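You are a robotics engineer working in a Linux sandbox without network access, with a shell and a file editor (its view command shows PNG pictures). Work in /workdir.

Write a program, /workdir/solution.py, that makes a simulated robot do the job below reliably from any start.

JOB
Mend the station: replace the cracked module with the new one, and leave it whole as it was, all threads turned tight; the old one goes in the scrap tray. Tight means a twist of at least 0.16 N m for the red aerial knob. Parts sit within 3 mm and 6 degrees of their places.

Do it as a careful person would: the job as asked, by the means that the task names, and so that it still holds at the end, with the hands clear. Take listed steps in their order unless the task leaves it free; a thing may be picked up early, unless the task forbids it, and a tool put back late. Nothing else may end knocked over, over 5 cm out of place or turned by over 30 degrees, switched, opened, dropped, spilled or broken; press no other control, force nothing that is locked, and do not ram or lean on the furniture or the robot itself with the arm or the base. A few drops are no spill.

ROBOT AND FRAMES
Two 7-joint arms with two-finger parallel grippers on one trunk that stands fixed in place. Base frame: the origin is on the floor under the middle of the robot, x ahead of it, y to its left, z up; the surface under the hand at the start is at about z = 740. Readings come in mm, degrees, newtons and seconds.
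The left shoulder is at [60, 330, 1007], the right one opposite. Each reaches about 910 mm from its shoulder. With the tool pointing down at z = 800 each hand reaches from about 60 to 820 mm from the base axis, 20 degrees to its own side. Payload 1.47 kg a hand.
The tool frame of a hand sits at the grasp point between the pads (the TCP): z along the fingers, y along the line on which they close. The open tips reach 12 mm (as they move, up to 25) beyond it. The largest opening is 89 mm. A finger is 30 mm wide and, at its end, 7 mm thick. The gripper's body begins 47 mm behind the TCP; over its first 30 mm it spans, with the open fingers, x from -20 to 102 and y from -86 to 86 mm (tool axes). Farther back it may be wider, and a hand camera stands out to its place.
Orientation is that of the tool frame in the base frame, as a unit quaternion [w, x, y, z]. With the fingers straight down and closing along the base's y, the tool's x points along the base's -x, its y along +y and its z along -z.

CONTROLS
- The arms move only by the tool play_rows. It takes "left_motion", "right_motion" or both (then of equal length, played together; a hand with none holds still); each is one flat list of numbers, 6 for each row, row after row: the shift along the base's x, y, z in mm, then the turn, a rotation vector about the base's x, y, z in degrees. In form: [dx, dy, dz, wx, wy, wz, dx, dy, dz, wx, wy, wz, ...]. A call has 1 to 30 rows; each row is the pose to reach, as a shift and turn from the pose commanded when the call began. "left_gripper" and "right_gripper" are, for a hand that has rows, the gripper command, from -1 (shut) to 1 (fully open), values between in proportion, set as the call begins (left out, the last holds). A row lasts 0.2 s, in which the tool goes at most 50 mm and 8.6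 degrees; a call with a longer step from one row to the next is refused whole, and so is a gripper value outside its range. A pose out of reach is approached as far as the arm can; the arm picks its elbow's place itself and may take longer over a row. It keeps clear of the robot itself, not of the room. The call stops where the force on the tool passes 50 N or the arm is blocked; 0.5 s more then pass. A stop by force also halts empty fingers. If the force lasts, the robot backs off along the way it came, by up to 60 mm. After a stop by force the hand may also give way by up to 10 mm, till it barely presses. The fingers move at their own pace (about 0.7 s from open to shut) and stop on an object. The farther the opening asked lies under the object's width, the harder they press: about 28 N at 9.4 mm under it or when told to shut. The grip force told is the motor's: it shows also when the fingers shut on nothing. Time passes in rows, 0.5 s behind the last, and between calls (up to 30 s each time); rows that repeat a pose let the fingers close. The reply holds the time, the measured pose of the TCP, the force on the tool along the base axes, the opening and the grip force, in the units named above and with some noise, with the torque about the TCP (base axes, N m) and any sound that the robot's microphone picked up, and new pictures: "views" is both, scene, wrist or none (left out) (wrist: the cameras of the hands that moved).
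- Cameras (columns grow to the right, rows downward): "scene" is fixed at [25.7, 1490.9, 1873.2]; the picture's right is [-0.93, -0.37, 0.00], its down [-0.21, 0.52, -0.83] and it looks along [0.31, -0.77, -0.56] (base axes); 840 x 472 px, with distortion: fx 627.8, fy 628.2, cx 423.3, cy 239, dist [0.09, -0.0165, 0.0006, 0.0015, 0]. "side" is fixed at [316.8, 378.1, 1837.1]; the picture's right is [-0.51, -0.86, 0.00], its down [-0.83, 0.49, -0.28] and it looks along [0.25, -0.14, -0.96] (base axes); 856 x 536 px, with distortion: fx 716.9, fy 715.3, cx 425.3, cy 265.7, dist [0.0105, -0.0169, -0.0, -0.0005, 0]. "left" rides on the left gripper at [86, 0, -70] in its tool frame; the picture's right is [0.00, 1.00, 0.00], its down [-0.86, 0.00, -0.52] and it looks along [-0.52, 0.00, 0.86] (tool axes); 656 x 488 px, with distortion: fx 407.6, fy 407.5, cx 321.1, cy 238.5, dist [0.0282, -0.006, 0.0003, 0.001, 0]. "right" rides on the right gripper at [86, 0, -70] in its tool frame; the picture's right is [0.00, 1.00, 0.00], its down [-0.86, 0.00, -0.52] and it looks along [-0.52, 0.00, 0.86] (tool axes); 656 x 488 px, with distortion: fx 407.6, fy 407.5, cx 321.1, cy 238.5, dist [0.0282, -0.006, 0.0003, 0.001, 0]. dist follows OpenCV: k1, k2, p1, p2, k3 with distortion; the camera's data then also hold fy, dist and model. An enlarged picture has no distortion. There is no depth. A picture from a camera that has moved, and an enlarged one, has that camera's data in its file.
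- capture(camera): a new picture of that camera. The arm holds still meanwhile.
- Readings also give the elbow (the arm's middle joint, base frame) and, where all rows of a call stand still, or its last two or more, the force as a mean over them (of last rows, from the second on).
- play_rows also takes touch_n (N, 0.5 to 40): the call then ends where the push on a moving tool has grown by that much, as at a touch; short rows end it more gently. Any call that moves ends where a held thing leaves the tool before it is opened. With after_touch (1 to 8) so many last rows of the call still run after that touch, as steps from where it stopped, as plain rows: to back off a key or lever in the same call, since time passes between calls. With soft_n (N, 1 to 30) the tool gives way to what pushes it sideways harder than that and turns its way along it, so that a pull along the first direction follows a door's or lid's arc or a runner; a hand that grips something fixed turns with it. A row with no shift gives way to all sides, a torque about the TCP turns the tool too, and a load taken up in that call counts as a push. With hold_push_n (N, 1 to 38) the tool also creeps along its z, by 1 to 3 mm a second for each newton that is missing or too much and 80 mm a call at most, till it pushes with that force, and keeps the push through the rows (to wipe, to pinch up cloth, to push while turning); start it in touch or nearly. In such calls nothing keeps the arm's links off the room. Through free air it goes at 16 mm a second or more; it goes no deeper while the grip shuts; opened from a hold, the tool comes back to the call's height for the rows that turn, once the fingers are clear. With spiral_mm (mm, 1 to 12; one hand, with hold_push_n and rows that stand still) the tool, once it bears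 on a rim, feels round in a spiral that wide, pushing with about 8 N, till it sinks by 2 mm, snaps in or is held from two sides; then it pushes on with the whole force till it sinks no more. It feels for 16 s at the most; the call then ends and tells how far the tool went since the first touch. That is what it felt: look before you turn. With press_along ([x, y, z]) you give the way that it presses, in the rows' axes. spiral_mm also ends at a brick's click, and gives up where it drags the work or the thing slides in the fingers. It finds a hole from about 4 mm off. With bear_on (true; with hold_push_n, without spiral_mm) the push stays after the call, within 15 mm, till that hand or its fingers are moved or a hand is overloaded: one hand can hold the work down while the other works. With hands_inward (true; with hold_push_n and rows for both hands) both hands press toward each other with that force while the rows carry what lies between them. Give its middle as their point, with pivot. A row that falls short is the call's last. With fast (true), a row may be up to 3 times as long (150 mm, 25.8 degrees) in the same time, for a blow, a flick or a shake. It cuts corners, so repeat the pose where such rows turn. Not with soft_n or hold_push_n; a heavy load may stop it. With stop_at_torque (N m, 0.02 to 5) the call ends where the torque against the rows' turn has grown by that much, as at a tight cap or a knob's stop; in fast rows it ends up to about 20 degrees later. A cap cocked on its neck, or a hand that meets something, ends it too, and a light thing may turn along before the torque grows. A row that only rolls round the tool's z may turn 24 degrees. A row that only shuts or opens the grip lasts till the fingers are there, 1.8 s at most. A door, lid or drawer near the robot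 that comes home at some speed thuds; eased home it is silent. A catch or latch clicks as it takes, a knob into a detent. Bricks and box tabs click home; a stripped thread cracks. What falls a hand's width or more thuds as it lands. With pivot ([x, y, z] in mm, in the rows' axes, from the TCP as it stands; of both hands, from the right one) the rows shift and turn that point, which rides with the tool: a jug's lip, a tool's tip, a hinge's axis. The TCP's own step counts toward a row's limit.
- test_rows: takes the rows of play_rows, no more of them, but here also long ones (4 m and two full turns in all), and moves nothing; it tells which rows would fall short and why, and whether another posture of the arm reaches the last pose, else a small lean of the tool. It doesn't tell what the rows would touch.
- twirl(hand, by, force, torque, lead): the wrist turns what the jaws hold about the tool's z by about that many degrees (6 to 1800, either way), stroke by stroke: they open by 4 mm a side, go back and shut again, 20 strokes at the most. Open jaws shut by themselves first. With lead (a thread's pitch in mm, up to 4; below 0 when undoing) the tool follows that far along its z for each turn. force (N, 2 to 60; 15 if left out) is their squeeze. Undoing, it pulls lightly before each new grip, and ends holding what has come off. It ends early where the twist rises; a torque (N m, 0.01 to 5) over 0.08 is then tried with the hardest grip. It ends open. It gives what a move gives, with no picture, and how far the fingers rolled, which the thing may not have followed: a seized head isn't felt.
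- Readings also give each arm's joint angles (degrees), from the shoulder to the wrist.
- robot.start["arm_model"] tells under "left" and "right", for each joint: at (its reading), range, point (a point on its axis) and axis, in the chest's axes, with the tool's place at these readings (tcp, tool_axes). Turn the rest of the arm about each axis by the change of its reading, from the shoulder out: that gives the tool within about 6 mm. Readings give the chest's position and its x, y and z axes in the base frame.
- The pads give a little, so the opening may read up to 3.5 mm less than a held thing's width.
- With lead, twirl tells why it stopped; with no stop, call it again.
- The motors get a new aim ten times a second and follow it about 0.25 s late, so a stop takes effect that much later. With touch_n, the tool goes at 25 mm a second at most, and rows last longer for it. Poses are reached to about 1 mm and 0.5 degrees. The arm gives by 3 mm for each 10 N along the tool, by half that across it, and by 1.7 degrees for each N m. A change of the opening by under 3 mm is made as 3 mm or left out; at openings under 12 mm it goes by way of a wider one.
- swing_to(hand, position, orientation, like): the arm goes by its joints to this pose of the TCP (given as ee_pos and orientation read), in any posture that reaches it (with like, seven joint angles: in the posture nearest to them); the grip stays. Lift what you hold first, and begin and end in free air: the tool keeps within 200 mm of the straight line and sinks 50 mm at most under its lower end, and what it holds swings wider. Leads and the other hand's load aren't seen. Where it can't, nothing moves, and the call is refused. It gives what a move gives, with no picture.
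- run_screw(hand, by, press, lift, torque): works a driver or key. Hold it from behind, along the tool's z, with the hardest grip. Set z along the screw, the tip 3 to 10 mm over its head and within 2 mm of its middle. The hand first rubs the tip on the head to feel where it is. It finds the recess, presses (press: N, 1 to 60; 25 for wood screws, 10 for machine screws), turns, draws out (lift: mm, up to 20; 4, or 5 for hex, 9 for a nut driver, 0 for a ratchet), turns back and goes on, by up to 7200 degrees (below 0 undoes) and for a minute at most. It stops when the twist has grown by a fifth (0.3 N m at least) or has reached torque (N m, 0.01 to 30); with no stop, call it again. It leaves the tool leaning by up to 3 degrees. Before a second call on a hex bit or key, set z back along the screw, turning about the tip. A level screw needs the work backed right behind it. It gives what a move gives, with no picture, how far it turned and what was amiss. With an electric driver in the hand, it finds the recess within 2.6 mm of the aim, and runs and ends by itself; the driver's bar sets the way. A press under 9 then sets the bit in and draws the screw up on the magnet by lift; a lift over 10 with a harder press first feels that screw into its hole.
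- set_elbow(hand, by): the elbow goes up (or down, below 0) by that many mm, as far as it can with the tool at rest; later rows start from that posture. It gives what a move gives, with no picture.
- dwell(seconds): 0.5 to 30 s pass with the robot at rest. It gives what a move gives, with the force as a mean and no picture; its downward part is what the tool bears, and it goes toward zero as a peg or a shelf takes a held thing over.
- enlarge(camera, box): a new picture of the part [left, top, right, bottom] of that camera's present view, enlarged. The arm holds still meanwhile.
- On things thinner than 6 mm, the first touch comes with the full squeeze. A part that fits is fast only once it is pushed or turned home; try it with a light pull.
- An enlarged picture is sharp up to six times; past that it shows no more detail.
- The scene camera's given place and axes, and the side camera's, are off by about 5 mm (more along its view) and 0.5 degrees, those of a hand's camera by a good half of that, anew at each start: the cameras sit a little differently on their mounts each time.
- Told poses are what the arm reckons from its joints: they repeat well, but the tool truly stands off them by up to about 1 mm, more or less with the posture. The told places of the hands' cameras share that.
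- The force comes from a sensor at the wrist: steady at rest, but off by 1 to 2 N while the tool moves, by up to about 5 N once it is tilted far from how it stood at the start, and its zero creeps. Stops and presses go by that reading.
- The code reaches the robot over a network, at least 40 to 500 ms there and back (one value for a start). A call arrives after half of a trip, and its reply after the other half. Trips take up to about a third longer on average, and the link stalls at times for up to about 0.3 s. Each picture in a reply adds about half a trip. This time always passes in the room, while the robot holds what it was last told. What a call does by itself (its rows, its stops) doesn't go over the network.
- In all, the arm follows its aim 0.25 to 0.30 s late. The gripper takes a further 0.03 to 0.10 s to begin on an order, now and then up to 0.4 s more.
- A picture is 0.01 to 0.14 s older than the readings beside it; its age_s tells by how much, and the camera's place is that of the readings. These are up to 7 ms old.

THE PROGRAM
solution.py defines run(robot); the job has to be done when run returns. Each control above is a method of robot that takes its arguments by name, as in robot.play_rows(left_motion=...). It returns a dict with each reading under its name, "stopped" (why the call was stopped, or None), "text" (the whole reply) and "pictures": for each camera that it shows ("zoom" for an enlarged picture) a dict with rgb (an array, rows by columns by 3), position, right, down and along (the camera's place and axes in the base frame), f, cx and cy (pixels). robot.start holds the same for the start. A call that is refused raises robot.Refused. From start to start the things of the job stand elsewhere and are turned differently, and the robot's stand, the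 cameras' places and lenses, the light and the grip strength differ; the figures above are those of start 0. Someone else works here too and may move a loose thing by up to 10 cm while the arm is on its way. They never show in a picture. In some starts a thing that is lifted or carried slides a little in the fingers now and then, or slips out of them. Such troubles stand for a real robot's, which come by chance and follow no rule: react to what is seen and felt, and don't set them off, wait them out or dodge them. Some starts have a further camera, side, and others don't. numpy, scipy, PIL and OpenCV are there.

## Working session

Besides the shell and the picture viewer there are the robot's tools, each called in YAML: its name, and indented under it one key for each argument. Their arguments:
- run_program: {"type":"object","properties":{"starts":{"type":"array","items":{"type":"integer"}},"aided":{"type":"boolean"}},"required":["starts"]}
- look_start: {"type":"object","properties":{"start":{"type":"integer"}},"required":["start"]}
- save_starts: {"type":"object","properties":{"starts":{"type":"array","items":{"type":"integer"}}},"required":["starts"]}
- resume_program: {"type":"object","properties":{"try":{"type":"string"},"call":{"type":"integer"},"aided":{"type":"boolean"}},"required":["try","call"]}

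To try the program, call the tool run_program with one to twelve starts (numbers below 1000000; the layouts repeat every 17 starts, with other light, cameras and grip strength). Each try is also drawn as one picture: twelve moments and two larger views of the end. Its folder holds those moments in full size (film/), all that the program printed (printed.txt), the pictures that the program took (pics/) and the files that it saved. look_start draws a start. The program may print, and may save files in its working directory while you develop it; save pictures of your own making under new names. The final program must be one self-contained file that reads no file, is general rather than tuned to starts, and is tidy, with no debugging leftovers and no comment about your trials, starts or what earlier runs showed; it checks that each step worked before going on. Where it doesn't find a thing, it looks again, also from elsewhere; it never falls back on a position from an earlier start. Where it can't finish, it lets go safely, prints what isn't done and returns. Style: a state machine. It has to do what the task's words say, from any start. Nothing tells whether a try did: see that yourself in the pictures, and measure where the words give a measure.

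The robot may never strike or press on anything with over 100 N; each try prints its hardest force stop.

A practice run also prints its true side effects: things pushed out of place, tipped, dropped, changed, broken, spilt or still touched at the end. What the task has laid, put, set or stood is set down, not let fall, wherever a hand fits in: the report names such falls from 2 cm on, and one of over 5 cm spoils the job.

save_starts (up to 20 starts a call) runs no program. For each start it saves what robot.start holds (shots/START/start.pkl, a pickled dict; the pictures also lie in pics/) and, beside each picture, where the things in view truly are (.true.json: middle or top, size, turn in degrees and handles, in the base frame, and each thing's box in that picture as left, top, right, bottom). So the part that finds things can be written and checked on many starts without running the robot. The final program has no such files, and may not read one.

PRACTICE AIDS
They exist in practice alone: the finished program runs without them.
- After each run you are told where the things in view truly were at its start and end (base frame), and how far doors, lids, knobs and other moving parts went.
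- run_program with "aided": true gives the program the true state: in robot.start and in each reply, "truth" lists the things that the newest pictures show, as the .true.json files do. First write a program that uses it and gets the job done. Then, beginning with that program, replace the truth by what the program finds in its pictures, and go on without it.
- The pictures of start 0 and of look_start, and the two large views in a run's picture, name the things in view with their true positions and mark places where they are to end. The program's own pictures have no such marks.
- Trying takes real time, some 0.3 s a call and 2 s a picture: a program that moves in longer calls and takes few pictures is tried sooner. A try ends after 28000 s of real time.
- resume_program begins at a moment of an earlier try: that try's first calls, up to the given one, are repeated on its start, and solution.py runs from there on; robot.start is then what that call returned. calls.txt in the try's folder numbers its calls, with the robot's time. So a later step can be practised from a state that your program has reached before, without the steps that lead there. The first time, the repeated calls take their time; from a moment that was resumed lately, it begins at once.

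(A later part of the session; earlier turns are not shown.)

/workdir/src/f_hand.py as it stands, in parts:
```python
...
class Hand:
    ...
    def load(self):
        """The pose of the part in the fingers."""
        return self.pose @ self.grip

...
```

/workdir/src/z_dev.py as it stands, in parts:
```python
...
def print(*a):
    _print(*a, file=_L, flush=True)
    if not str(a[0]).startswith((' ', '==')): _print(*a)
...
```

```bash
cd /workdir; grep -l "something outside" runs/*/log.txt runs/*/printed.txt runs/*/calls.txt 2>/dev/null | head; grep -h -B2 "something outside" runs/02*/log.txt | cut -c1-150 | head -8; grep -h "swing r\| r[0-9]* " runs/030*/log.txt runs/04[24]*/log.txt | grep -o "@.*J\[[^]]*\]" | python3 -c "
import sys,re,numpy as np
R=[]
for l in sys.stdin:
    J=[int(a) for a in re.search(r'J\[(.*)\]',l)[1].split(',')]; p=[float(a) for a in re.findall(r'-?[\d.]+',l)[:3]]
    R.append((round(-330+297*np.sin(np.radians(J[1]+10*np.cos(np.radians(J[2]))))*np.sin(np.radians(J[0]))),p,J))
R.sort(); print(len(R)); 
for r in R[:40:3]: print(r)
"; python3 - <<'E'
import pickle
d=pickle.load(open('/workdir/shots/0/start.pkl','rb')); m=d['arm_model']['right']
print({k:(v if k!='joints' else [(j['at'],j['range'],j['point']) for j in v]) for k,v in m.items()})
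E
```

```text
runs/044_start213/log.txt
runs/014_start0/printed.txt
runs/044_start213/printed.txt
426
(-486, [189.0, -146.0, 1055.0], [53, -51, 1, 142, 0, 88, 43])
(-417, [177.5, -147.8, 1054.7], [72, -28, 0, 129, -12, 107, -17])
(-414, [298.2, -266.0, 1054.9], [26, -50, 1, 143, -13, 84, -71])
(-414, [299.2, -267.5, 1054.7], [26, -50, 0, 143, -12, 84, -119])
(-412, [300.0, -265.0, 1050.0], [26, -49, 1, 144, -12, 83, -118])
(-412, [300.3, -264.3, 1055.0], [26, -49, 1, 143, -13, 84, -119])
(-412, [300.8, -265.8, 1054.7], [26, -49, 1, 143, -12, 84, -119])
(-411, [300.3, -265.5, 1054.7], [25, -50, 2, 143, -13, 83, -26])
(-409, [300.1, -265.4, 1054.8], [25, -49, 1, 143, -12, 83, -118])
(-386, [387.7, -12.0, 1055.6], [33, -30, 10, 162, -6, -12, 11])
(-376, [344.0, -145.0, 1054.0], [32, -27, 0, 128, 0, 79, 44])
(-373, [320.1, -264.7, 1054.4], [16, -42, -1, 138, -1, 83, -133])
(-372, [349.0, -195.0, 1055.0], [23, -31, 0, 131, 0, 79, 46])
(-370, [319.0, -264.0, 1055.0], [15, -41, 0, 137, 0, 84, -134])
{'at': [44.03, -14.18, 4.2, 102.63, 1.03, 91.55, -131.88], 'range': [[-175.0, 175.0], [-116.0, 118.0], [-175.0, 175.0], [-3.0, 181.0], [-175.0, 175.0], [-95.0, 178.0], [-175.0, 175.0]], 'point': [[60.0, -330.0, 0.0], [60.0, -330.0, 0.0], [8.4, -379.9, 284.1], [42.2, -341.8, 296.9], [268.3, -87.5, 383.4], [268.3, -87.5, 383.4], [319.0, -30.9, 286.4]], 'axis': [[0.0, 0.0, 1.0], [-0.695, 0.719, 0.0], [-0.1762, -0.1703, 0.9695], [-0.7442, 0.6677, -0.0179], [0.6672, 0.7444, 0.0265], [-0.7447, 0.6674, 0.0001], [-0.0005, -0.0003, -1.0]], 'slides': [False, False, False, False, False, False, False], 'tcp': [318.9, -31.0, 136.6], 'tool_axes': [[-1.0, -0.0002, 0.0005], [-0.0002, 1.0, -0.0003], [-0.0005, -0.0003, -1.0]]}
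```

```bash
cd /workdir && wc -l src/*.py && cat src/h_job.py
```

```text
  102 src/a_head.py
  102 src/b_shapes.py
   69 src/c_parts.py
  123 src/d_vision.py
  220 src/e_fitting.py
  256 src/f_hand.py
  159 src/g_plan.py
  722 src/h_job.py
   78 src/z_dev.py
 1831 total
# ----------------------------------------------------------------------------- the state machine

MOST_SETBACKS, MOST_STEPS = 14, 400
NUDGE = 130.0                           # how far from its last place a thing is looked for
FAIR_FIT, GOOD_FIT, SURE_FIT = 0.42, 0.5, 0.65
LOOKOUTS = (520, 20, 0), (430, -30, 140), (420, 300, -140), (520, 330, 0), (450, -60, -140)  # x, y, winding
STROKE = 305.0                          # how far the knob is turned with one grip
LIGHT, HEAVY = 2.5, 4.0                 # how far the hand is pressed down on the knob
TWISTS = (0.27, 3), (0.27, 4), (0.21, 5), (0.19, 6)     # tries at tightening: N m, and degrees a row


def turns_of(part, step):
    """The turns under which a part has to be looked for."""
    return np.arange(0, part.period or 1, step)


def doubt_of(part, shift, height, lean, yaw):
    return shift, shift, height, lean, lean, yaw if part.period else 0


def stances_of(part):
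    """The ways in which a part may rest on the origin, each with the turns under which to look for it."""
    stances = [(ORIGIN, turns_of(part, 10))]
    if part is KNOB:
        stances.append((Pose([0, 0, 19.3], turn([0, 123, 0])), np.arange(0, 360, 20)))
    if not part.period:
        stances.append((Pose([0, 0, part.width / 2], turn([0, 90, 0])), np.arange(0, 360 if part is KNOB else 180, 20)))
    return stances


def nearest_stance(part, pose):
    return min((stance for stance, _ in stances_of(part)), key=lambda stance: abs(stance.lean - pose.lean))


def merit(part, fit, expected):
    """The quality of a fit, weighed with what is likely: that the part is as it was, that it stands, or rests level."""
    unchanged = apart(fit.pose.p, expected.p) < 3.5 and abs(fit.pose.lean - expected.lean) < 10
    aslant = abs(fit.pose.lean - nearest_stance(part, fit.pose).lean) > 6
    return fit.quality + (fit.quality >= GOOD_FIT) * (0.1 * unchanged + 0.05 * (fit.pose.lean < 6) - 0.08 * aslant)


class Job:
    """Each state is a method that returns the next state, or None at the end."""

    def __init__(self, robot):
        self.robot = robot
        self.left, self.right = Hand(robot, "left"), Hand(robot, "right")
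        self.hand = self.left               # the one at work; the other one rests
        self.part = None                    # the one being dealt with
        self.table = Table()
        self.unsure = {STAND, NEW, TRAY}    # things to be looked for before going on
        self.stray = None                   # a part that lies too near the station to be taken
        self.scrapped = self.tight = False
        self.setbacks = 0

    def run(self):
        state, steps = self.survey, 0
        while state:
            try:
                state = state()
            except (Setback, self.robot.Refused) as trouble:
                print(f"Setback in {state.__name__}: {trouble}")
                state = self.recover if state != self.give_up else None
                self.setbacks += 1
            steps += 1
            if state and (self.setbacks > MOST_SETBACKS or steps > MOST_STEPS):
                state = self.give_up

    # Deciding

    def choose(self):
        table = self.table
        if STAND in self.unsure:
            return self.measure_station
        if self.unsure:
            self.part = max(self.unsure, key=lambda part: part.name)
            return self.find_part
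        if self.stray:
            self.part = self.stray
            return self.fetch_to_move
        if not table.is_sound():
            self.part = table.top
            return self.unscrew if self.part is KNOB else self.take_off
        if not self.scrapped:
            self.part = CRACKED
            return self.fetch_for_tray
        if len(table.stack) < len(MENDED):
            self.part = MENDED[len(table.stack)]
            return self.fetch_for_rod
        self.part = KNOB
        return self.inspect if self.tight else self.screw_on

    def here(self, part):
        """The aim of taking a part where it is."""
        pose = self.table.pose(part)
        if part in self.table.stack:
            return Aim(pose, self.table.tip_z + CLEAR - pose.p[2], [0], tuple(self.table.stack))
        return Aim(pose, HOVER, [0], (TRAY,) if self.table.in_the_tray(part) else ())

    def on_rod(self, part):
        pose = self.table.stand.raised(part.seat).turned(self.table.home_yaw.get(part, 0))
        return Aim(pose, ROD_TIP + CLEAR - part.seat, any_turn(part.period), tuple(self.table.stack))

    def in_tray(self):
        return Aim(Pose(self.table.loose[TRAY].outer(TRAY_FLOOR * UP)), HOVER, any_turn(), (TRAY,))

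    def use(self, hand):
        if hand is not self.hand:
            self.hand.withdraw()
            self.hand = hand
            hand.assume(READY)
        return hand

    # Looking

    def survey(self):
        """Get a first idea of the table from the pictures at the start."""
        views = [hand.view_in(self.robot.start) for hand in (self.left, self.right)]
        for view in views:
            self.table.floor.add(view)
        for pose in self.glimpse(views, self.table.station(), [(ORIGIN, turns_of(ARRAY, 20))])[:1]:
            self.table.stand = Pose(pose.p)
        for part in (NEW, TRAY):
            for pose in self.glimpse(views, alone(part), stances_of(part)[:1])[:1]:
                self.table.loose[part] = pose
        self.right.withdraw()
        return self.choose

    def likeliest(self, fits):
        """The poses of these fits, the best first, without those on the drawings of the leaflet."""
        poses = [fit.pose for fit in sorted(fits, key=lambda fit: -fit.quality)]
        return [pose for pose in poses if self.table.floor.before_leaflet(pose.p) > 0]

    def glimpse(self, views, body, stances):
        """The likeliest places of a body anywhere on the table."""
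        middle = Pose([600, 100, BOARD_Z])
        return self.likeliest(fit for view in views for stance, turns in stances
                              for fit in candidates(view, body, middle @ stance, 480, turns))[:2]

    def guesses(self, last, body, stances):
        """Places to look closely at: the last known one, then those that views from elsewhere suggest."""
        if last:
            yield last
        for x, y, winding in LOOKOUTS:
            view = self.use(self.left).look_at(np.array([x, y, TABLE_Z]), 395, winding)
            self.table.floor.add(view)
            yield from self.glimpse([view], body, stances)

    def look_down_on(self, point):
        """A view of a point from as close as a hand can safely come; after each setback from another side."""
        point = np.array([point[0], max(point[1], WALL_Y + 130), point[2]])
        above = self.left.over(point + 150 * UP)
        beyond_left = point[1] < -100 and (self.left.slack(above) < -100 or self.left.berth(above) < 0)
        hand = self.use(self.right if beyond_left else self.left)
        winding = (None, 45, None, -45)[self.setbacks % 4]
        for distance in range(150, 300, 20):
            if self.table.clearance(hand.within_reach(hand.over(point + distance * UP, winding)), WIDE) > 25:
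                break
        return hand.look_at(point, distance, winding)

    def settle(self, view, part, guess):
        """Fits of a loose part close to a guess."""
        others = self.table.solids(part)
        fits = [self.fit_resting(view, part, guess, others)]
        if part.limbs:
            fits.append(self.fit_resting(view, part, best_turn([view], part, fits[0].pose, others), others))
        return [fit for fit in fits if fit.pose.lean < 135 and wears_its_paint(view, part, fit.pose)]

    def fit_resting(self, view, part, guess, others):
        """The fit of a part that rests on level ground, unless the view clearly shows it aslant or on something."""
        stance = nearest_stance(part, guess)
        yaw, spin = (bearing(guess.R[:, 2]), 20) if stance.lean else (guess.yaw, 8 if part.period else 0)
        level = Pose(guess.p, about_z(yaw)).at_height(self.table.ground(guess.p)) @ stance
        pose, quality = fit_near(view, alone(part), level, (10, 10, 1.5, 0.3, 0.3, spin), others)
        free = fit_near(view, alone(part), guess, (10, 10, 7, 22, 22, spin), others)
        differs = abs(free.pose.lean - stance.lean) > 6 or abs(free.pose.p[2] - level.p[2]) > 5.5 or quality < GOOD_FIT
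        return free if differs and free.quality > quality + 0.04 else Fit(pose.at_height(level.p[2]), quality)

    def recognise(self, view, part, guess):
        """The pose of a loose part, if the view shows it at the guess or a little way off."""
        fits = [Fit(guess, 0.0), *self.settle(view, part, guess)]
        spot = Pose(guess.p, about_z(guess.yaw)).at_height(BOARD_Z - 3)
        for stance, turns in stances_of(part):
            if max(merit(part, fit, guess) for fit in fits) < SURE_FIT + 0.05:
                turns = wrap(turns, part.period or 360)
                rough = candidates(view, alone(part), spot @ stance, NUDGE, turns, self.table.solids(part))
                fits += [fit for pose in self.likeliest(rough)[:3] for fit in self.settle(view, part, pose)]
        best = max(fits, key=lambda fit: merit(part, fit, guess))
        return best.pose if merit(part, best, guess) >= GOOD_FIT else None

    def find_part(self):
        part, table = self.part, self.table
        for guess in self.guesses(table.loose.pop(part, None), alone(part), stances_of(part)):
            view = self.look_down_on(guess.p)
            table.floor.add(view)
            pose = self.recognise(view, part, guess)
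            if pose:
                table.loose[part] = pose
                self.unsure.remove(part)
                self.scrapped = table.in_the_tray(CRACKED)
                return self.choose
        raise Setback(f"the {part.name} is not to be found")

    def search_rod(self):
        """See whether a part that was lost over the station has fallen onto the rod."""
        table, part = self.table, self.part
        view = self.use(self.left).look_at(table.stand.p, 250)
        height = THREAD_END - 2 if part is KNOB else table.stack[table.top].p[2] + table.top.height
        pose = Pose(table.stand.p, table.loose[part].R).raised(height)
        if part.limbs:
            pose = best_turn([view], part, pose, table.solids(part))
        pose, quality = fit_near(view, alone(part), pose, doubt_of(part, 2.5, 3, 5, 5), table.solids(part))
        if quality >= GOOD_FIT and table.on_the_rod(pose) and wears_its_paint(view, part, pose):
            table.stack[part] = Pose(height * UP, about_z(pose.yaw))
            del table.loose[part]
            self.unsure.remove(part)
        return self.choose

    def fit_seated(self, view, part, stand, height=2, yaw=5):
        """The fit of one part of the station."""
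        others = placed(self.table.station(part), stand)
        return fit_near(view, alone(part), stand @ self.table.stack[part], doubt_of(part, 0.7, height, 0, yaw), others)

    def measure_turn(self, views, part, stand):
        """Note how a part of the station is turned."""
        table = self.table
        yaw = best_turn(views, part, stand @ table.stack[part], placed(table.station(part), stand)).yaw
        table.set_yaw(part, yaw)
        misses = [wrap(self.fit_seated(view, part, stand).pose.yaw - yaw) for view in views]
        table.set_yaw(part, yaw + np.median(misses))

    def sight_station(self, view, guess):
        """The stand's pose if this view shows it near the guess; the turns of its parts are noted."""
        table, before = self.table, dict(self.table.stack)
        turns = turns_of(ARRAY, 20) if ARRAY in table.stack else [0]
        for pose, _ in candidates(view, table.station(), guess.at_height(BOARD_Z), NUDGE, turns)[:2]:
            stand = fit_near(view, table.station(ARRAY), Pose(pose.p), (8, 8, 6, 0.5, 0.5, 0)).pose
            for part in (part for part in reversed(before) if part.period):
                self.measure_turn([view], part, stand)
            fit = fit_near(view, table.station(), stand, (2, 2, 2, 0.5, 0.5, 0))
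            if fit.quality >= FAIR_FIT:
                return fit.pose
            table.stack = dict(before)
        return None

    def measure_station(self):
        """Look at the station from all round, which gives its place and the camera's true mount."""
        table, hand = self.table, self.left
        ring_before = table.stack.get(RING)
        for guess in self.guesses(table.stand, table.station(), [(ORIGIN, turns_of(ARRAY, 20))]):
            stand = self.sight_station(self.use(hand).look_at(guess.p, 290), guess)
            if stand:
                break
        else:
            raise Setback("the station is not to be found")
        sightings = []
        for winding in np.copysign(1, hand.roll) * np.array([135, 45, -45, -135]):
            view = hand.look_at(stand.at_height(BOARD_Z).p, 265, winding)
            table.floor.add(view)
            fit = fit_near(view, table.station(), stand, (12, 12, 3, 0.5, 0.5, 0))
            if fit.quality >= FAIR_FIT:
                sightings.append((view, fit.pose))
        if len(sightings) < 3:
            raise Setback("the station does not show clearly")
        hand.mount, table.stand = calibrate(sightings, table.station(), hand.mount)
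        for part in (part for part in table.stack if part.period):
            self.measure_turn([view for view, _ in sightings], part, table.stand)
        if not table.home_yaw:
            table.home_yaw = {part: table.stack[part].yaw for part in (RING, ARRAY)}
        elif ring_before:
            drift = wrap(table.stack[RING].yaw - ring_before.yaw, RING.period)
            table.home_yaw = {part: yaw + drift for part, yaw in table.home_yaw.items()}
        self.unsure.remove(STAND)
        return self.choose

    def check_station(self, view):
        """Make sure that the stand is where it was measured, and follow it if it has crept."""
        table = self.table
        held = placed(alone(self.hand.part), self.hand.load) if self.hand.part else []
        fit = fit_near(view, table.station(), table.stand, (8, 8, 0, 0, 0, 0), held)
        if fit.quality < FAIR_FIT:
            self.unsure.add(STAND)
            raise Setback("the station is not as it was")
        if apart(fit.pose.p, table.stand.p) > 1.2:
            table.stand = fit.pose

    def check_grip(self, view):
        """Measure how the part sits in the fingers; False if that can't be seen."""
        hand, fits = self.hand, []
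        for shift, lean in ((9, 15), (16, 40)):
            doubt = shift, 2.5, shift, 3, lean, 10 if hand.part.period else 0
            fits.append(fit_near(view, alone(hand.part), hand.load, doubt, axes=hand.pose.R))
            if fits[-1].quality >= SURE_FIT:
< truncated lines 305-399 >
...eft, self.right)):
            grasp = best_grasp(table, hand, part, [low.shifted(higher * pose.R[2]) for low in grasps], self.here(part))
            if grasp:
                self.use(hand)
                return self.pick_up(grasp, next_state)
        if RING not in table.stack or apart(pose.p, table.stand.p) > 220:
            raise Setback(f"no hand can get at the {part.name}")
        self.stray, self.part = part, table.top
        return self.take_off

    def pick_up(self, grasp, next_state):
        if not self.reach_for(self.part, grasp):
            return self.choose
        self.take(self.part)
        return next_state

    # Setting things down

    def handy(self, part, spot):
        """Whether a part parked here could be taken on to where it has to go."""
        there = Aim(spot, HOVER, [0], ())
        if part is CRACKED:
            return any(best_grasp(self.table, hand, part, grasps_of(part, 0), there, self.in_tray())
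                       for hand in (self.left, self.right))
        return bool(best_grasp(self.table, self.left, part, grasps_of(part, part.pitch), there, self.on_rod(part)))

    def parking_place(self):
        hand, table, part = self.hand, self.table, self.hand.part
        near = table.loose[TRAY].p if part is CRACKED else table.stand.p
        along = table.floor.board.yaw
        yaws = [hand.load.yaw, along, along + 90] if part is ARRAY else [hand.load.yaw]
        for spot in table.free_spots(part, yaws, near, hand.shoulder):
            aim = Aim(spot, HOVER, any_turn(180 if part is ARRAY else 0), ())
            ease, goal = best_placing(table, hand, part, hand.grip.inverse(), aim)
            if ease >= 10 and self.handy(part, goal):
                return goal
        raise Setback(f"there is no room to put the {part.name} down")

    def lower(self, goal, leeway):
        """Stand the part on what lies within leeway of the goal's height, and let go."""
        hand, part = self.hand, self.hand.part
        tool = goal @ hand.grip.inverse()
        hand.move(hand.within_reach(tool.raised(leeway + 30)))
        touched = hand.feel(tool.raised(-leeway), force=3)
        if hand.load.p[2] > goal.p[2] + 4:
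            touched = hand.feel(tool.raised(-leeway), force=3)
        if not touched or hand.load.p[2] > goal.p[2] + leeway:
            raise Setback(f"the {part.name} has not come to stand where it should")
        self.table.loose[part] = Pose(hand.load.p, about_z(hand.load.yaw)).at_height(goal.p[2])
        hand.let_go()
        hand.move(hand.within_reach(hand.aim.raised(HOVER)))

    def park(self):
        hand, goal = self.hand, self.parking_place()
        try:
            hand.travel((goal @ hand.grip.inverse()).raised(HOVER))
            if self.check_grip(hand.look()):
                self.lower(goal, 11)
            else:
                self.unsure.add(hand.part)
                self.lower(goal, 22)
        except Setback:
            self.table.floor.bar(goal.p, 30)
            raise
        return self.choose

    def lay_down(self):
        """Lay a fallen part down again, where and as the hand can tip it up."""
        hand, table, part = self.hand, self.table, self.part
        lying = Pose(nearest_stance(part, hand.load).p, hand.load.R)
        for spot, angle in product(table.free_spots(part, [0], table.stand.p, hand.shoulder), any_turn(30)):
            there = Aim(spot.turned(angle) @ lying, HOVER, [0], ())
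            grasps = hand.grip.inverse(), lying_grasps(part, there.pose, spot.p[2], 90 + TIPPED_PITCH)[0]
            if all(ease_at(table, hand, part, there.pose @ grasp, there) >= EASY for grasp in grasps):
                return self.set_down_blind(there.pose)
        raise Setback(f"there is no room to lay the {part.name} down")

    def stand_up(self):
        """Tip the hand back till the part that has lain on its side is upright enough to stand."""
        hand = self.hand
        hand.grip = grasp_at(TIPPED_HOLD, 0, TIPPED_PITCH).inverse()
        return self.set_down_blind(self.parking_place())

    def set_down_blind(self, goal):
        hand = self.hand
        hand.travel((goal @ hand.grip.inverse()).raised(HOVER))
        self.unsure.add(hand.part)
        self.lower(goal, 15)
        return self.choose

    def scrap(self):
        hand, table = self.hand, self.table
        for _ in range(3):
            ease, goal = best_placing(table, hand, CRACKED, hand.grip.inverse(), self.in_tray())
            if ease < 0:
                return self.park
            hand.travel((goal @ hand.grip.inverse()).raised(HOVER + 30))
            view = hand.look()
            if not self.check_grip(view):
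                return self.park
            tray = self.recognise(view, TRAY, table.loose[TRAY])
            if not tray:
                break
            moved, table.loose[TRAY] = apart(tray.p, table.loose[TRAY].p), tray
            if moved < 12:
                self.lower(Pose(self.in_tray().pose.p, goal.R), 11)
                self.scrapped = True
                return self.choose
        self.unsure.add(TRAY)
        return self.park

    def thread_on(self):
        """Put the part in the hand on the rod, and lower it to its seat."""
        hand, table, part = self.left, self.table, self.part
        end, leeway = (THREAD_END - 3.5, 4) if part is KNOB else (part.seat, 3)
        for _ in range(3):
            aim = self.on_rod(part)
            if part is KNOB:
                swing = heading_of(hand.over(aim.pose.p, ROLL_LIMIT - 10)) - heading_of(hand.pose)
                aim = aim._replace(pose=aim.pose.turned(hand.load.yaw + swing), turns=[0])
            ease, goal = best_placing(table, hand, part, hand.grip.inverse(), aim)
            if ease < -3:
                return self.park
            hand.travel(goal.at_height(table.tip_z + 25) @ hand.grip.inverse())
            view = hand.look()
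            if not self.check_grip(view):
                return self.park
            self.check_station(view)
            tool = Pose(table.stand.p, goal.R) @ hand.grip.inverse()
            if part is KNOB and np.hypot(*tool.R[:2, 2]) > 0.07:
                return self.park
            hand.move(tool.raised(ROD_TIP + CLEAR))
            blocked = not hand.slide(tool.p[2] + end - 7)
            if blocked and abs(hand.load.p[2] - table.stand.p[2] - end) < leeway:
                break
            self.draw_off()
        else:
            self.unsure.add(STAND)
            return self.park
        if part is KNOB:
            return self.start_thread
        table.stack[part] = Pose(part.seat * UP, about_z(hand.load.yaw))
        hand.let_go()
        return self.check_seat

    def check_seat(self):
        """See how the part has come to sit on the rod."""
        hand, table, part = self.left, self.table, self.part
        hand.move(hand.within_reach(hand.aim.at_height(table.tip_z + 45)))
        hand.set_opening(WIDE)
        view = hand.look()
        self.check_station(view)
        fit = self.fit_seated(view, part, table.stand, height=8, yaw=15)
        if fit.quality >= FAIR_FIT:
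            table.stack[part] = Pose((fit.pose.p[2] - table.stand.p[2]) * UP, fit.pose.R)
            if table.sits_right(part):
                table.stack[part].p[2] = part.seat
        return self.choose

    # The knob.  The stand is loose, so the hand presses it down while it turns.

    def at_knob(self):
        """The pose of the hand round the knob, at its present heading."""
        return Pose((self.table.pose(KNOB) @ grasp_at(KNOB.hold, 0, 0)).p, hand_axes(heading_of(self.left.aim)))

    def reach_for_knob(self, winding):
        hand = self.use(self.left)
        place = self.table.pose(KNOB)
        self.reach_for(KNOB, grasp_at(KNOB.hold, heading_of(hand.over(place.p, winding)) - place.yaw, 0))

    def feel_for_rod(self):
        """The knob lies midway between the fingers, which tells where the rod is along their line."""
        hand, table = self.left, self.table
        across = unit(hand.pose.R[:, 1] * [1, 1, 0])
        table.stand = table.stand.shifted(across * ((hand.pose.p + GIVE * hand.push - table.stand.p) @ across))

    def grip_knob(self, winding):
        """Open, turn the hand to this winding, take a new grip, and give way till the stand is not pulled aslant."""
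        hand = self.left
        hand.spin(self.at_knob(), winding - hand.roll, opening=KNOB.width + 22)
        hand.unloaded = hand.force
        hand.squeeze(KNOB)
        way = hand.aim.R[:, 1] * np.sign(hand.push @ hand.aim.R[:, 1])
        for _ in range(8):
            if hand.push @ way > 1.1:
                hand.send([hand.aim.shifted(0.8 * way)] * 3)
        self.feel_for_rod()

    def turn_knob(self, angle, press=LIGHT, **options):
        """Turn the knob in the fingers, following its thread; True if it has come tight."""
        hand, stack = self.left, self.table.stack
        start, roll, height = self.at_knob(), hand.roll, stack[KNOB].p[2]
        rise = np.clip(height + PITCH * angle / 360, KNOB.seat, THREAD_END) - height
        stopped = hand.spin(start.raised(-press), angle, rise, **options)
        turned = hand.roll - roll + wrap(heading_of(hand.pose) - heading_of(start) - hand.roll + roll)
        stack[KNOB] = Pose(np.clip(height + PITCH * turned / 360, KNOB.seat, THREAD_END) * UP)
        self.feel_for_rod()
        return stopped

    def thread_holds(self):
        """Pull lightly at the knob in the fingers; if the thread holds it, ease off again."""
        hand = self.left
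        start = hand.aim.at_height(hand.pose.p[2])
        for height in np.arange(0.0, 5.0, 0.8):
            hand.send([start.raised(height)] * 3)
            if hand.push[2] < -1.8:
                hand.move(start)
                return True
        return False

    def unscrew(self):
        hand, stack = self.left, self.table.stack
        self.tight = False
        self.reach_for_knob(-ROLL_LIMIT + 90)
        self.grip_knob(-ROLL_LIMIT + 90)
        self.grip_knob(-ROLL_LIMIT)
        self.turn_knob(90, HEAVY, step=8)
        for _ in range(16):
            self.grip_knob(-ROLL_LIMIT)
            self.turn_knob(STROKE)
            if stack[KNOB].p[2] >= THREAD_END and not self.thread_holds():
                break
        else:
            raise Setback("the knob does not come off")
        del stack[KNOB]
        self.unsure.add(STAND)
        hand.part, hand.grip = KNOB, grasp_at(KNOB.hold, 0, 0).inverse()
        self.draw_off()
        return self.park

    def start_thread(self):
        """Turn the knob, pressed lightly on the rod's tip, until the thread has caught it."""
        hand, table = self.left, self.table
        for _ in range(3):
            hand.spin(hand.aim.raised(-LIGHT), -STROKE, -PITCH * STROKE / 360)
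            if self.thread_holds():
                table.stand = Pose(hand.load.p).at_height(table.stand.p[2])
                table.stack[KNOB] = Pose((THREAD_END - PITCH * STROKE / 360) * UP)
                hand.let_go()
                return self.turn_home
            hand.spin(hand.aim, STROKE)
            hand.slide(hand.aim.p[2] - 12)
        raise Setback("the knob's thread does not catch")

    def screw_on(self):
        self.reach_for_knob(ROLL_LIMIT - 90)
        return self.turn_home

    def turn_home(self):
        self.grip_knob(ROLL_LIMIT - 90)
        for _ in range(13):
            self.grip_knob(ROLL_LIMIT)
            nearly = self.table.stack[KNOB].p[2] < KNOB.seat + 2.5
            if self.turn_knob(-STROKE, step=12 if nearly else 23, stop_at_torque=0.08):
                return self.tighten
        raise Setback("the knob does not come home")

    def tighten(self):
        """Turn on slowly until the twist is well over what is asked."""
        hand = self.left
        for twist, step in TWISTS:
            self.grip_knob(max(hand.roll, 0))
            self.tight = self.turn_knob(-26 * step, HEAVY, step=step, stop_at_torque=twist)
            if self.tight:
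                print(f"The knob is turned to {twist} N m")
                hand.let_go()
                self.unsure.add(STAND)
                return self.choose
        return self.turn_home

    # Ending

    def inspect(self):
        """See that the knob is down on the stack and that the cracked module is in the tray."""
        hand, table = self.use(self.left), self.table
        table.stack[KNOB] = Pose(KNOB.seat * UP)
        fit = self.fit_seated(hand.look_at(table.stand.p, 245), KNOB, table.stand, height=10)
        height = fit.pose.p[2] - table.stand.p[2]
        if fit.quality >= GOOD_FIT and height > KNOB.seat + 2.5:
            table.stack[KNOB] = Pose(height * UP)
            print("The knob has jammed above its seat")
            self.setbacks += 1
            return self.unscrew
        view = self.look_down_on(table.loose[TRAY].p)
        for part in (TRAY, CRACKED):
            pose = self.recognise(view, part, table.loose[part])
            if not pose:
                self.unsure |= {TRAY, CRACKED}
                raise Setback(f"the {part.name} is not where it was")
            table.loose[part] = pose
        self.scrapped = table.in_the_tray(CRACKED)
        return self.retire if self.scrapped else self.choose

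    def retire(self):
        self.hand.withdraw()
        print("The station is mended")
        return None

    def recover(self):
        """Get the hand free after a setback, and put in doubt what may have changed."""
        hand, table = self.hand, self.table
        if hand.holding:
            if table.on_the_rod(hand.load):
                self.draw_off()
            return self.park
        lost = hand.part
        if lost:
            table.loose[lost] = Pose(hand.load.p, about_z(hand.load.yaw)).at_height(table.ground(hand.load.p))
            hand.part = hand.grip = None
        if self.part in table.stack:
            self.unsure.add(STAND)
        elif self.part:
            self.unsure.add(self.part)
        if hand.opening < 50:
            hand.set_opening(min(hand.opening + 30, 55))
        hand.rise()
        return self.search_rod if lost and apart(table.loose[lost].p, table.stand.p) < 30 else self.choose

    def give_up(self):
        """Set down what is held, draw back, and tell what is left undone."""
        hand, table = self.hand, self.table
        undone = [f"the {part.name} is not in its place" for part in MENDED[1:] if part not in table.stack]
        undone += ["the parts on the stand do not all sit right"] * (not table.home_yaw or not table.is_sound())
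        undone += ["the cracked module is not in the tray"] * (not self.scrapped)
        undone += ["the knob is not turned tight"] * (not self.tight)
        print("Not done: " + "; ".join(undone or ["the last check of the result"]))
        if hand.holding:
            hand.slide(hand.pose.p[2] + TABLE_Z - 10 - hand.load.p[2])
        hand.let_go()
        hand.withdraw()
        return None


def run(robot):
    Job(robot).run()
```

```bash
cd /workdir && cat src/g_plan.py src/f_hand.py
```

```text
# ----------------------------------------------------------------------------- what is known of the table

HOVER = 55.0                            # how high over its goal a hand stops to look
CLEAR = 12.0                            # how far over the rod's tip a part is free of it
WALL_Y = -400.0                         # a hand never goes farther to the right


class Table:
    """Where the things are.  Parts on the stand are in stack, in its frame; the others in loose."""

    def __init__(self):
        self.stand = None
        self.stack = {part: Pose(part.seat * UP) for part in BROKEN}
        self.loose = {}
        self.home_yaw = {}              # how the parts that show a turn belong on the stand
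        self.floor = Floor()

    @property
    def top(self):
        return list(self.stack)[-1]

    @property
    def tip_z(self):
        return self.stand.p[2] + ROD_TIP

    def station(self, without=None):
        return [(part, place) for part, place in self.stack.items() if part is not without]

    def solids(self, without):
        """The shapes that may hide the given part."""
        return placed(self.station(without), self.stand)

    def pose(self, part):
        return self.stand @ self.stack[part] if part in self.stack else self.loose[part]

    def set_yaw(self, part, yaw):
        self.stack[part] = Pose(self.stack[part].p, about_z(yaw))

    def sits_right(self, part):
        place = self.stack[part]
        twisted = part.period and abs(wrap(place.yaw - self.home_yaw[part], part.period)) > 3.5
        return part is KNOB or (abs(place.p[2] - part.seat) < 2.5 and not twisted)

    def is_sound(self):
        """Whether the station is right as far as it is built."""
        return all(part is wanted and self.sits_right(part) for part, wanted in zip(self.stack, MENDED))

    def on_the_rod(self, pose):
        return apart(pose.p, self.stand.p) < 12 and pose.p[2] < self.tip_z + CLEAR - 3

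    def ground(self, point):
        """The height at which a loose thing would rest at this point."""
        if self.stand and apart(point, self.stand.p) < 55:
            return self.stand.p[2] + STAND_BASE
        return float(self.floor.height(point))

    def has_fallen(self, part):
        return self.loose[part].lean > 50

    def in_the_tray(self, part):
        if not {part, TRAY} <= set(self.loose):
            return False
        middle = self.loose[TRAY].inner(self.loose[part].outer(part.height / 2 * UP))
        return bool(np.all(np.abs(middle) < [45, 35, 35]))

    def posts(self, *without):
        """Everything but the given parts as upright cylinders: x, y, radius, top."""
        posts = [] if STAND in without else [[*self.stand.p[:2], 4.0, self.tip_z]]
        for part in (part for part in [*self.stack, *self.loose] if part not in without):
            pose, half = self.pose(part), part.height / 2
            upright, aslant = np.abs(pose.R[2, 2]), np.hypot(*pose.R[:2, 2])
            for x, y, radius in part.cover:
                x, y, z = pose.outer([x, y, half])
                posts.append([x, y, np.hypot(radius, half * aslant), z + half * upright + radius * aslant])
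        return np.array(posts)

    def clearance(self, tool, opening, *without):
        """How near a hand at this pose comes to the room and to things other than the given ones."""
        fingers, rest = (tool.outer(points) for points in hull(opening))
        points, posts = np.vstack([fingers, rest]), self.posts(*without)
        if np.any(fingers[:, 2] < self.floor.height(fingers) - 1.5):
            return -1.0
        beside = np.linalg.norm(points[:, None, :2] - posts[:, :2], axis=2) - posts[:, 2]
        return min(np.maximum(beside, points[:, None, 2] - posts[:, 3]).min(), self.floor.before_leaflet(points).min(),
                   np.min(rest[:, 2] - self.floor.height(rest)), points[:, 1].min() - WALL_Y)

    def free_spots(self, part, yaws, near, shoulder):
        """Poses on bare ground with room for the part, the handiest first."""
        places, posts, spots = self.floor.places[::3, ::3].reshape(-1, 3), self.posts(part), []
        circles = np.array([*part.cover, (0, 0, 36)], float)
        cost = np.linalg.norm((places - near)[:, :2], axis=1)
        cost += 2 * np.maximum(np.linalg.norm((places - shoulder)[:, :2], axis=1) - 600, 0)
        for point, radius in self.kept_free(part, near, shoulder):
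            cost += 3 * np.maximum(radius + circles[:, 2].max() - np.linalg.norm((places - point)[:, :2], axis=1), 0)
        for i, yaw in enumerate(yaws):
            middles = places[:, None, :2] + circles[:, :2] @ about_z(yaw)[:2, :2].T
            gaps = np.linalg.norm(middles[:, :, None] - posts[:, :2], axis=3) - posts[:, 2]
            room = np.min(np.minimum(self.floor.room(middles) - 3, gaps.min(2) - 12) - circles[:, 2], 1)
            costs = cost + 6 * np.maximum(20 - room, 0) + 30 * (i > 0)
            spots += [(costs[k], Pose(places[k], about_z(yaw))) for k in np.flatnonzero(room >= 0)]
        spots.sort(key=lambda spot: spot[0])
        return [pose.at_height(self.floor.height(pose.p)) for _, pose in spots]

    def kept_free(self, part, near, shoulder):
        """Circles in which the part would be in the way later on."""
        circles = [(self.loose[thing].p, 125) for thing in (NEW, TRAY) if thing in self.loose and thing is not part]
        if part in (KNOB, CREW, NEW):
            circles.append((self.stand.p, 195))
        if part is not RING and CRACKED in self.stack and RING in self.stack:
            circles += [(spot.p, 130) for spot in self.free_spots(RING, [0], near, shoulder)[:1]]
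        return circles


# ----------------------------------------------------------------------------- choosing grasps and places

Aim = namedtuple("Aim", "pose lift turns inside")   # lift: how far the part must go straight up from there
Choice = namedtuple("Choice", "ease value")
EASY = 20.0


def any_turn(period=0):
    return sorted(wrap(np.arange(0, 360, period or 15)), key=abs)


def ease_at(table, hand, part, tool, aim):
    """The least of the margins that a hand has at a pose; below zero it won't do."""
    reach = min(hand.slack(tool) - 4, hand.slack(tool.raised(aim.lift)) + 2)
    ease = min(reach, hand.berth(tool), ROLL_LIMIT - abs(hand.winding(tool)), EASY)
    return min(ease, 3 * (table.clearance(tool, part.width + 20, part, *aim.inside) - 3)) if ease > -5 else ease


def best_placing(table, hand, part, grasp, aim):
    """The turn of the part at an aim that suits the hand best; it is turned no more than need be."""
    best = Choice(-np.inf, None)
    for angle in aim.turns:
        pose = aim.pose @ ORIGIN.turned(angle)
        ease = ease_at(table, hand, part, pose @ grasp, aim)
        merit = ease - (angle != 0) * np.clip(ease / 2, 0, 8)
        if merit > best.ease:
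            best = Choice(merit, pose)
        if ease >= EASY:
            break
    return best


def best_grasp(table, hand, part, grasps, *aims):
    """The grasp with which a hand does best at all the aims, or None."""
    best = Choice(-np.inf, None)
    for grasp in grasps:
        bother = abs(hand.winding(aims[0].pose @ grasp) - hand.roll) / 100
        ease = EASY
        for aim in aims:
            if ease > 0 and ease - bother > best.ease:
                ease = min(ease, best_placing(table, hand, part, grasp, aim).ease)
        if ease > 0 and ease - bother > best.ease:
            best = Choice(ease - bother, grasp)
    return best.value


# ----------------------------------------------------------------------------- the hands

DOWN = np.diag([-1.0, 1.0, -1.0])
PAD = np.array([0.0, 0.0, 12.0])        # the middle of the pads, in the tool frame
WIDE = 89.0
TIPPED_HOLD, TIPPED_PITCH = 20.0, -60   # how a part that has lain on its side is held when it stands again
ARM_SPAN, WRIST_BACK, WRIST_ASIDE = 649.0, 247.0, 76.0
ROLL_LIMIT = 150.0                      # the last joint is kept within this angle
GIVE = 0.15                             # how far the tool yields sideways, for each newton
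CRUISE_Z = 1055.0                       # a hand and its load swing clear of the station at this height

# Postures of the left arm, which the right one mirrors: the tool point from the shoulder, and the joints.
# Between them the elbow moves straight back, so it stays clear of a wall beside the robot.
READY = (390, -100, 93), (-14, -14, 0, 110, 0, 84, 135)
FOLDED = (200, -10, 243), (-3, -39, 0, 101, 0, 118, 135)


class Setback(Exception):
    """A step has not come out as it should."""


def hand_axes(heading, pitch=0):
    """The fingers point down, or by pitch ahead; the camera rides on the rear side."""
    return about_z(heading) @ turn([0, -pitch, 0]) @ DOWN


def heading_of(tool):
    return bearing(tool.R[:, 1]) - 90


def grasp_at(height, heading, pitch):
    """The pose of the tool in the frame of a part that the pads hold at this height."""
    axes = hand_axes(heading, pitch)
    return Pose(height * UP - axes @ PAD, axes)


def grasps_of(part, pitch):
    return [grasp_at(part.hold - pitch / 15, heading, pitch) for heading in part.jaws]


def lying_grasps(part, pose, ground, pitch):
    """Grasps of a part that lies on its side.  With the hand pitched along it, tipping the hand back stands it up."""
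    grasps, hold = [], min(part.hold, TIPPED_HOLD)
    for end in (1,) if part is KNOB and pitch else (1, -1):
        pad = pose.outer((hold if end > 0 else part.height - hold) * UP)
        pad[2] = max(pad[2], ground + 14.5 + pitch / 4.3)
        axes = hand_axes(bearing(-end * pose.R[:, 2]), pitch)
        grasps.append(pose.inverse() @ Pose(pad - axes @ PAD, axes))
    return grasps


def hull(opening):
    """Points on the outside of the fingers, and of the gripper's body and camera, in the tool frame."""
    body = box_corners(np.linspace(-20, 102, 7), np.linspace(-86, 86, 9), (-47, -77))
    camera = box_corners((-45, 0, 60, 115), (-45, 0, 45), (-100, -150))
    wrist = box_corners((-70, 0, 70), (-70, 0, 70), (-200, -250, -300))
    return np.vstack(finger_boxes(opening)), np.vstack([body, camera, wrist])


class Hand:
    def __init__(self, robot, side):
        self.robot, self.side, self.sign = robot, side, 1 if side == "left" else -1
        self.shoulder = np.array([60.0, 330.0 * self.sign, 1007.0])
        self.mount = ORIGIN                 # the camera's true pose in its told frame
        self.part = self.grip = None        # what it holds, and that part's pose in the tool frame
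        self.note(robot.start)
        self.aim = self.pose                # the pose last commanded
        self.unloaded = self.force

    def note(self, reply):
        w, x, y, z = reply[f"{self.side}_orientation"]
        self.pose = Pose(reply[f"{self.side}_ee_pos"], Rotation.from_quat([x, y, z, w]).as_matrix())
        self.opening = reply[f"{self.side}_width"]
        self.force = np.array(reply[f"{self.side}_wrist_force"])
        self.twist = reply[f"{self.side}_ft_torque"][2]
        self.roll = reply[f"{self.side}_joint angles"][6]

    @property
    def load(self):
        """The pose of the part in the fingers."""
        return self.pose @ self.grip

    @property
    def holding(self):
        return self.part is not None and self.opening > self.part.width - 8

    @property
    def push(self):
        """The force that has come on the tool since it was last known to be free."""
        return self.force - self.unloaded

    # What the arm can do

    def to_wrist(self, tool):
        line = tool.p - WRIST_BACK * tool.R[:, 2] - self.shoulder
        return line - WRIST_ASIDE * unit(line - (line @ tool.R[:, 2]) * tool.R[:, 2])

    def slack(self, tool):
        """How much farther the arm could stretch."""
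        return ARM_SPAN - np.linalg.norm(self.to_wrist(tool))

    def berth(self, tool):
        """How much nearer the hand could come to the other one, which is folded away."""
        other = (self.shoulder + FOLDED[0]) * [1, -1, 1]
        return min(apart(point, other) for point in (tool.p, tool.p - WRIST_BACK * tool.R[:, 2])) - 265

    def winding(self, tool):
        """About the angle that the last joint takes for this pose."""
        return self.sign * bearing(tool.R.T @ (self.to_wrist(tool) * [1, 1, 0]))

    def within_reach(self, tool):
        while self.slack(tool) < 10 and apart(tool.p, self.shoulder) > 200:
            tool = tool.shifted(2 * unit((self.shoulder - tool.p) * [1, 1, 0]))
        return tool

    def over(self, point, winding=None):
        """The pose at this point, fingers down, that brings the last joint to about this angle."""
        winding = np.copysign(135, self.roll) if winding is None else winding
        return Pose(point, hand_axes(bearing(point - self.shoulder) + 180 + self.sign * winding))

    # Moving

    def send(self, poses, opening=None, **options):
        """Play one call of rows; True if the touch or twist asked for has stopped it."""
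        rows = [[*(pose.p - self.aim.p), *turn_vector(pose.R @ self.aim.R.T)] for pose in poses]
        if opening is not None:
            options[f"{self.side}_gripper"] = float(np.clip(2 * opening / WIDE - 1, -1, 1))
        return self.arrive(self.robot.play_rows(**{f"{self.side}_motion": np.ravel(rows).tolist()}, **options),
                           poses[-1])

    def arrive(self, reply, goal):
        self.note(reply)
        cut_short = reply["stopped"] or "out of reach" in reply["text"] or self.miss(goal) > 15
        self.aim = self.pose if cut_short else goal
        if self.part and not self.holding:
            raise Setback(f"the {self.part.name} has slipped out of the fingers")
        if reply["stopped"] and "asked" not in reply["stopped"]:
            raise Setback(f"the {self.side} arm was {reply['stopped']}")
        return bool(reply["stopped"])

    def miss(self, goal):
        return np.linalg.norm(self.pose.p - goal.p) + np.linalg.norm(turn_vector(self.pose.R @ goal.R.T))

    def follow(self, poses, **options):
        for first in range(0, len(poses), 30):
            batch = poses[first:first + 30]
            if self.send(batch, **options):
                return True
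            if self.miss(batch[-1]) > 6 and self.send(self.line(self.aim, batch[-1], 20), **options):
                return True
            if self.miss(batch[-1]) > 6:
                raise Setback(f"the {self.side} arm falls short of its aim")
        return False

    @staticmethod
    def line(start, goal, step=40.0, swing=0.0):
        """Poses from start to goal; the heading turns the way round that comes nearest to swing."""
        swing += wrap(heading_of(goal) - heading_of(start) - swing)
        lean = turn_vector(about_z(-swing) @ goal.R @ start.R.T)
        count = 1 + int(max(np.linalg.norm(goal.p - start.p) / step, (abs(swing) + np.linalg.norm(lean)) / 7.5))
        return [Pose(start.p + t * (goal.p - start.p), about_z(t * swing) @ turn(t * lean) @ start.R)
                for t in np.arange(1, count + 1) / count]

    def move(self, goal, step=25.0, **options):
        self.follow(self.line(self.aim, goal, step), **options)

    def swing(self, goal, joints):
        """Go by the joints, to the posture nearest to the given one."""
        quaternion = np.roll(Rotation.from_matrix(goal.R).as_quat(), 1)
        self.arrive(self.robot.swing_to(hand=self.side, position=goal.p.tolist(), orientation=quaternion.tolist(),
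                                        like=[float(angle) for angle in joints]), goal)

    def cross(self, goal, splits=3):
        """Swing through free air to a posture with the elbow up; a way that is refused is halved."""
        try:
            self.swing(goal, [-self.sign * bearing(self.to_wrist(goal)), 20, 0, 90, 0, 70, self.winding(goal)])
        except self.robot.Refused:
            way = self.line(self.aim, goal, swing=self.sign * (self.winding(goal) - self.roll))
            if splits and len(way) > 2:
                self.cross(self.within_reach(way[len(way) // 2 - 1]), splits - 1)
                self.cross(goal, splits - 1)
            else:
                self.follow(way)

    def rise(self, opening=None):
        if self.aim.p[2] < CRUISE_Z - 1 or opening:
            self.move(self.within_reach(self.aim.at_height(max(self.aim.p[2], CRUISE_Z))), step=40, opening=opening)

    def travel(self, goal, opening=None):
        """Go up, across and down to the goal, or as near to it as the arm reaches."""
        self.rise(opening)
        self.cross(self.within_reach(goal.at_height(max(goal.p[2], CRUISE_Z))))
        self.move(self.within_reach(goal), step=40)
        self.unloaded = self.force

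    def assume(self, posture):
        point, joints = (np.array(values, float) for values in posture)
        point[1] *= self.sign
        joints[::2] *= self.sign
        goal = self.over(self.shoulder + point, joints[6])
        if posture is READY:
            self.cross(goal)
        else:
            self.swing(goal, joints)

    def withdraw(self):
        self.rise()
        self.assume(READY)
        self.assume(FOLDED)

    def feel(self, goal, force=4.0, step=4.0):
        """Go straight to the goal; True if something is touched on the way."""
        return self.follow(self.line(self.aim, goal, step), touch_n=force)

    def slide(self, height):
        """Go straight up or down to this height, yielding to what rubs; False if the way is blocked."""
        stalls = 0
        while stalls < 2:
            before = self.pose.p[2]
            if not self.feel(self.aim.at_height(height)):
                return True
            stalls += abs(self.pose.p[2] - before) < 2
        return False

    def spin(self, start, angle, rise=0.0, step=23.0, **options):
        """From a pose close by, turn about the upright axis of the load and rise; True if a twist has stopped it."""
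        axis = Pose(self.load.p if self.part else start.p)
        poses = [axis.turned(angle * t).raised(rise * t) @ axis.inverse() @ start
                 for t in np.linspace(0, 1, min(28, 2 + int(abs(angle) / step)))]
        return self.send([self.aim, start, *poses], **options)

    # Gripping and looking

    def set_opening(self, opening):
        self.send([self.aim] * 2, opening=opening)

    def squeeze(self, part):
        self.set_opening(0)
        if abs(self.opening - part.width + 1) > 4:
            raise Setback(f"the fingers have not closed on the {part.name}")

    def let_go(self):
        self.part = self.grip = None
        self.set_opening(min(self.opening + 16, WIDE))

    def view_in(self, reply):
        return View(reply["pictures"][self.side], self.pose, self.opening, self.mount)

    def look(self):
        return self.view_in(self.robot.capture(camera=self.side))

    def look_at(self, point, distance, winding=None):
        self.travel(self.over(point + distance * UP, winding), opening=WIDE)
        return self.look()
```

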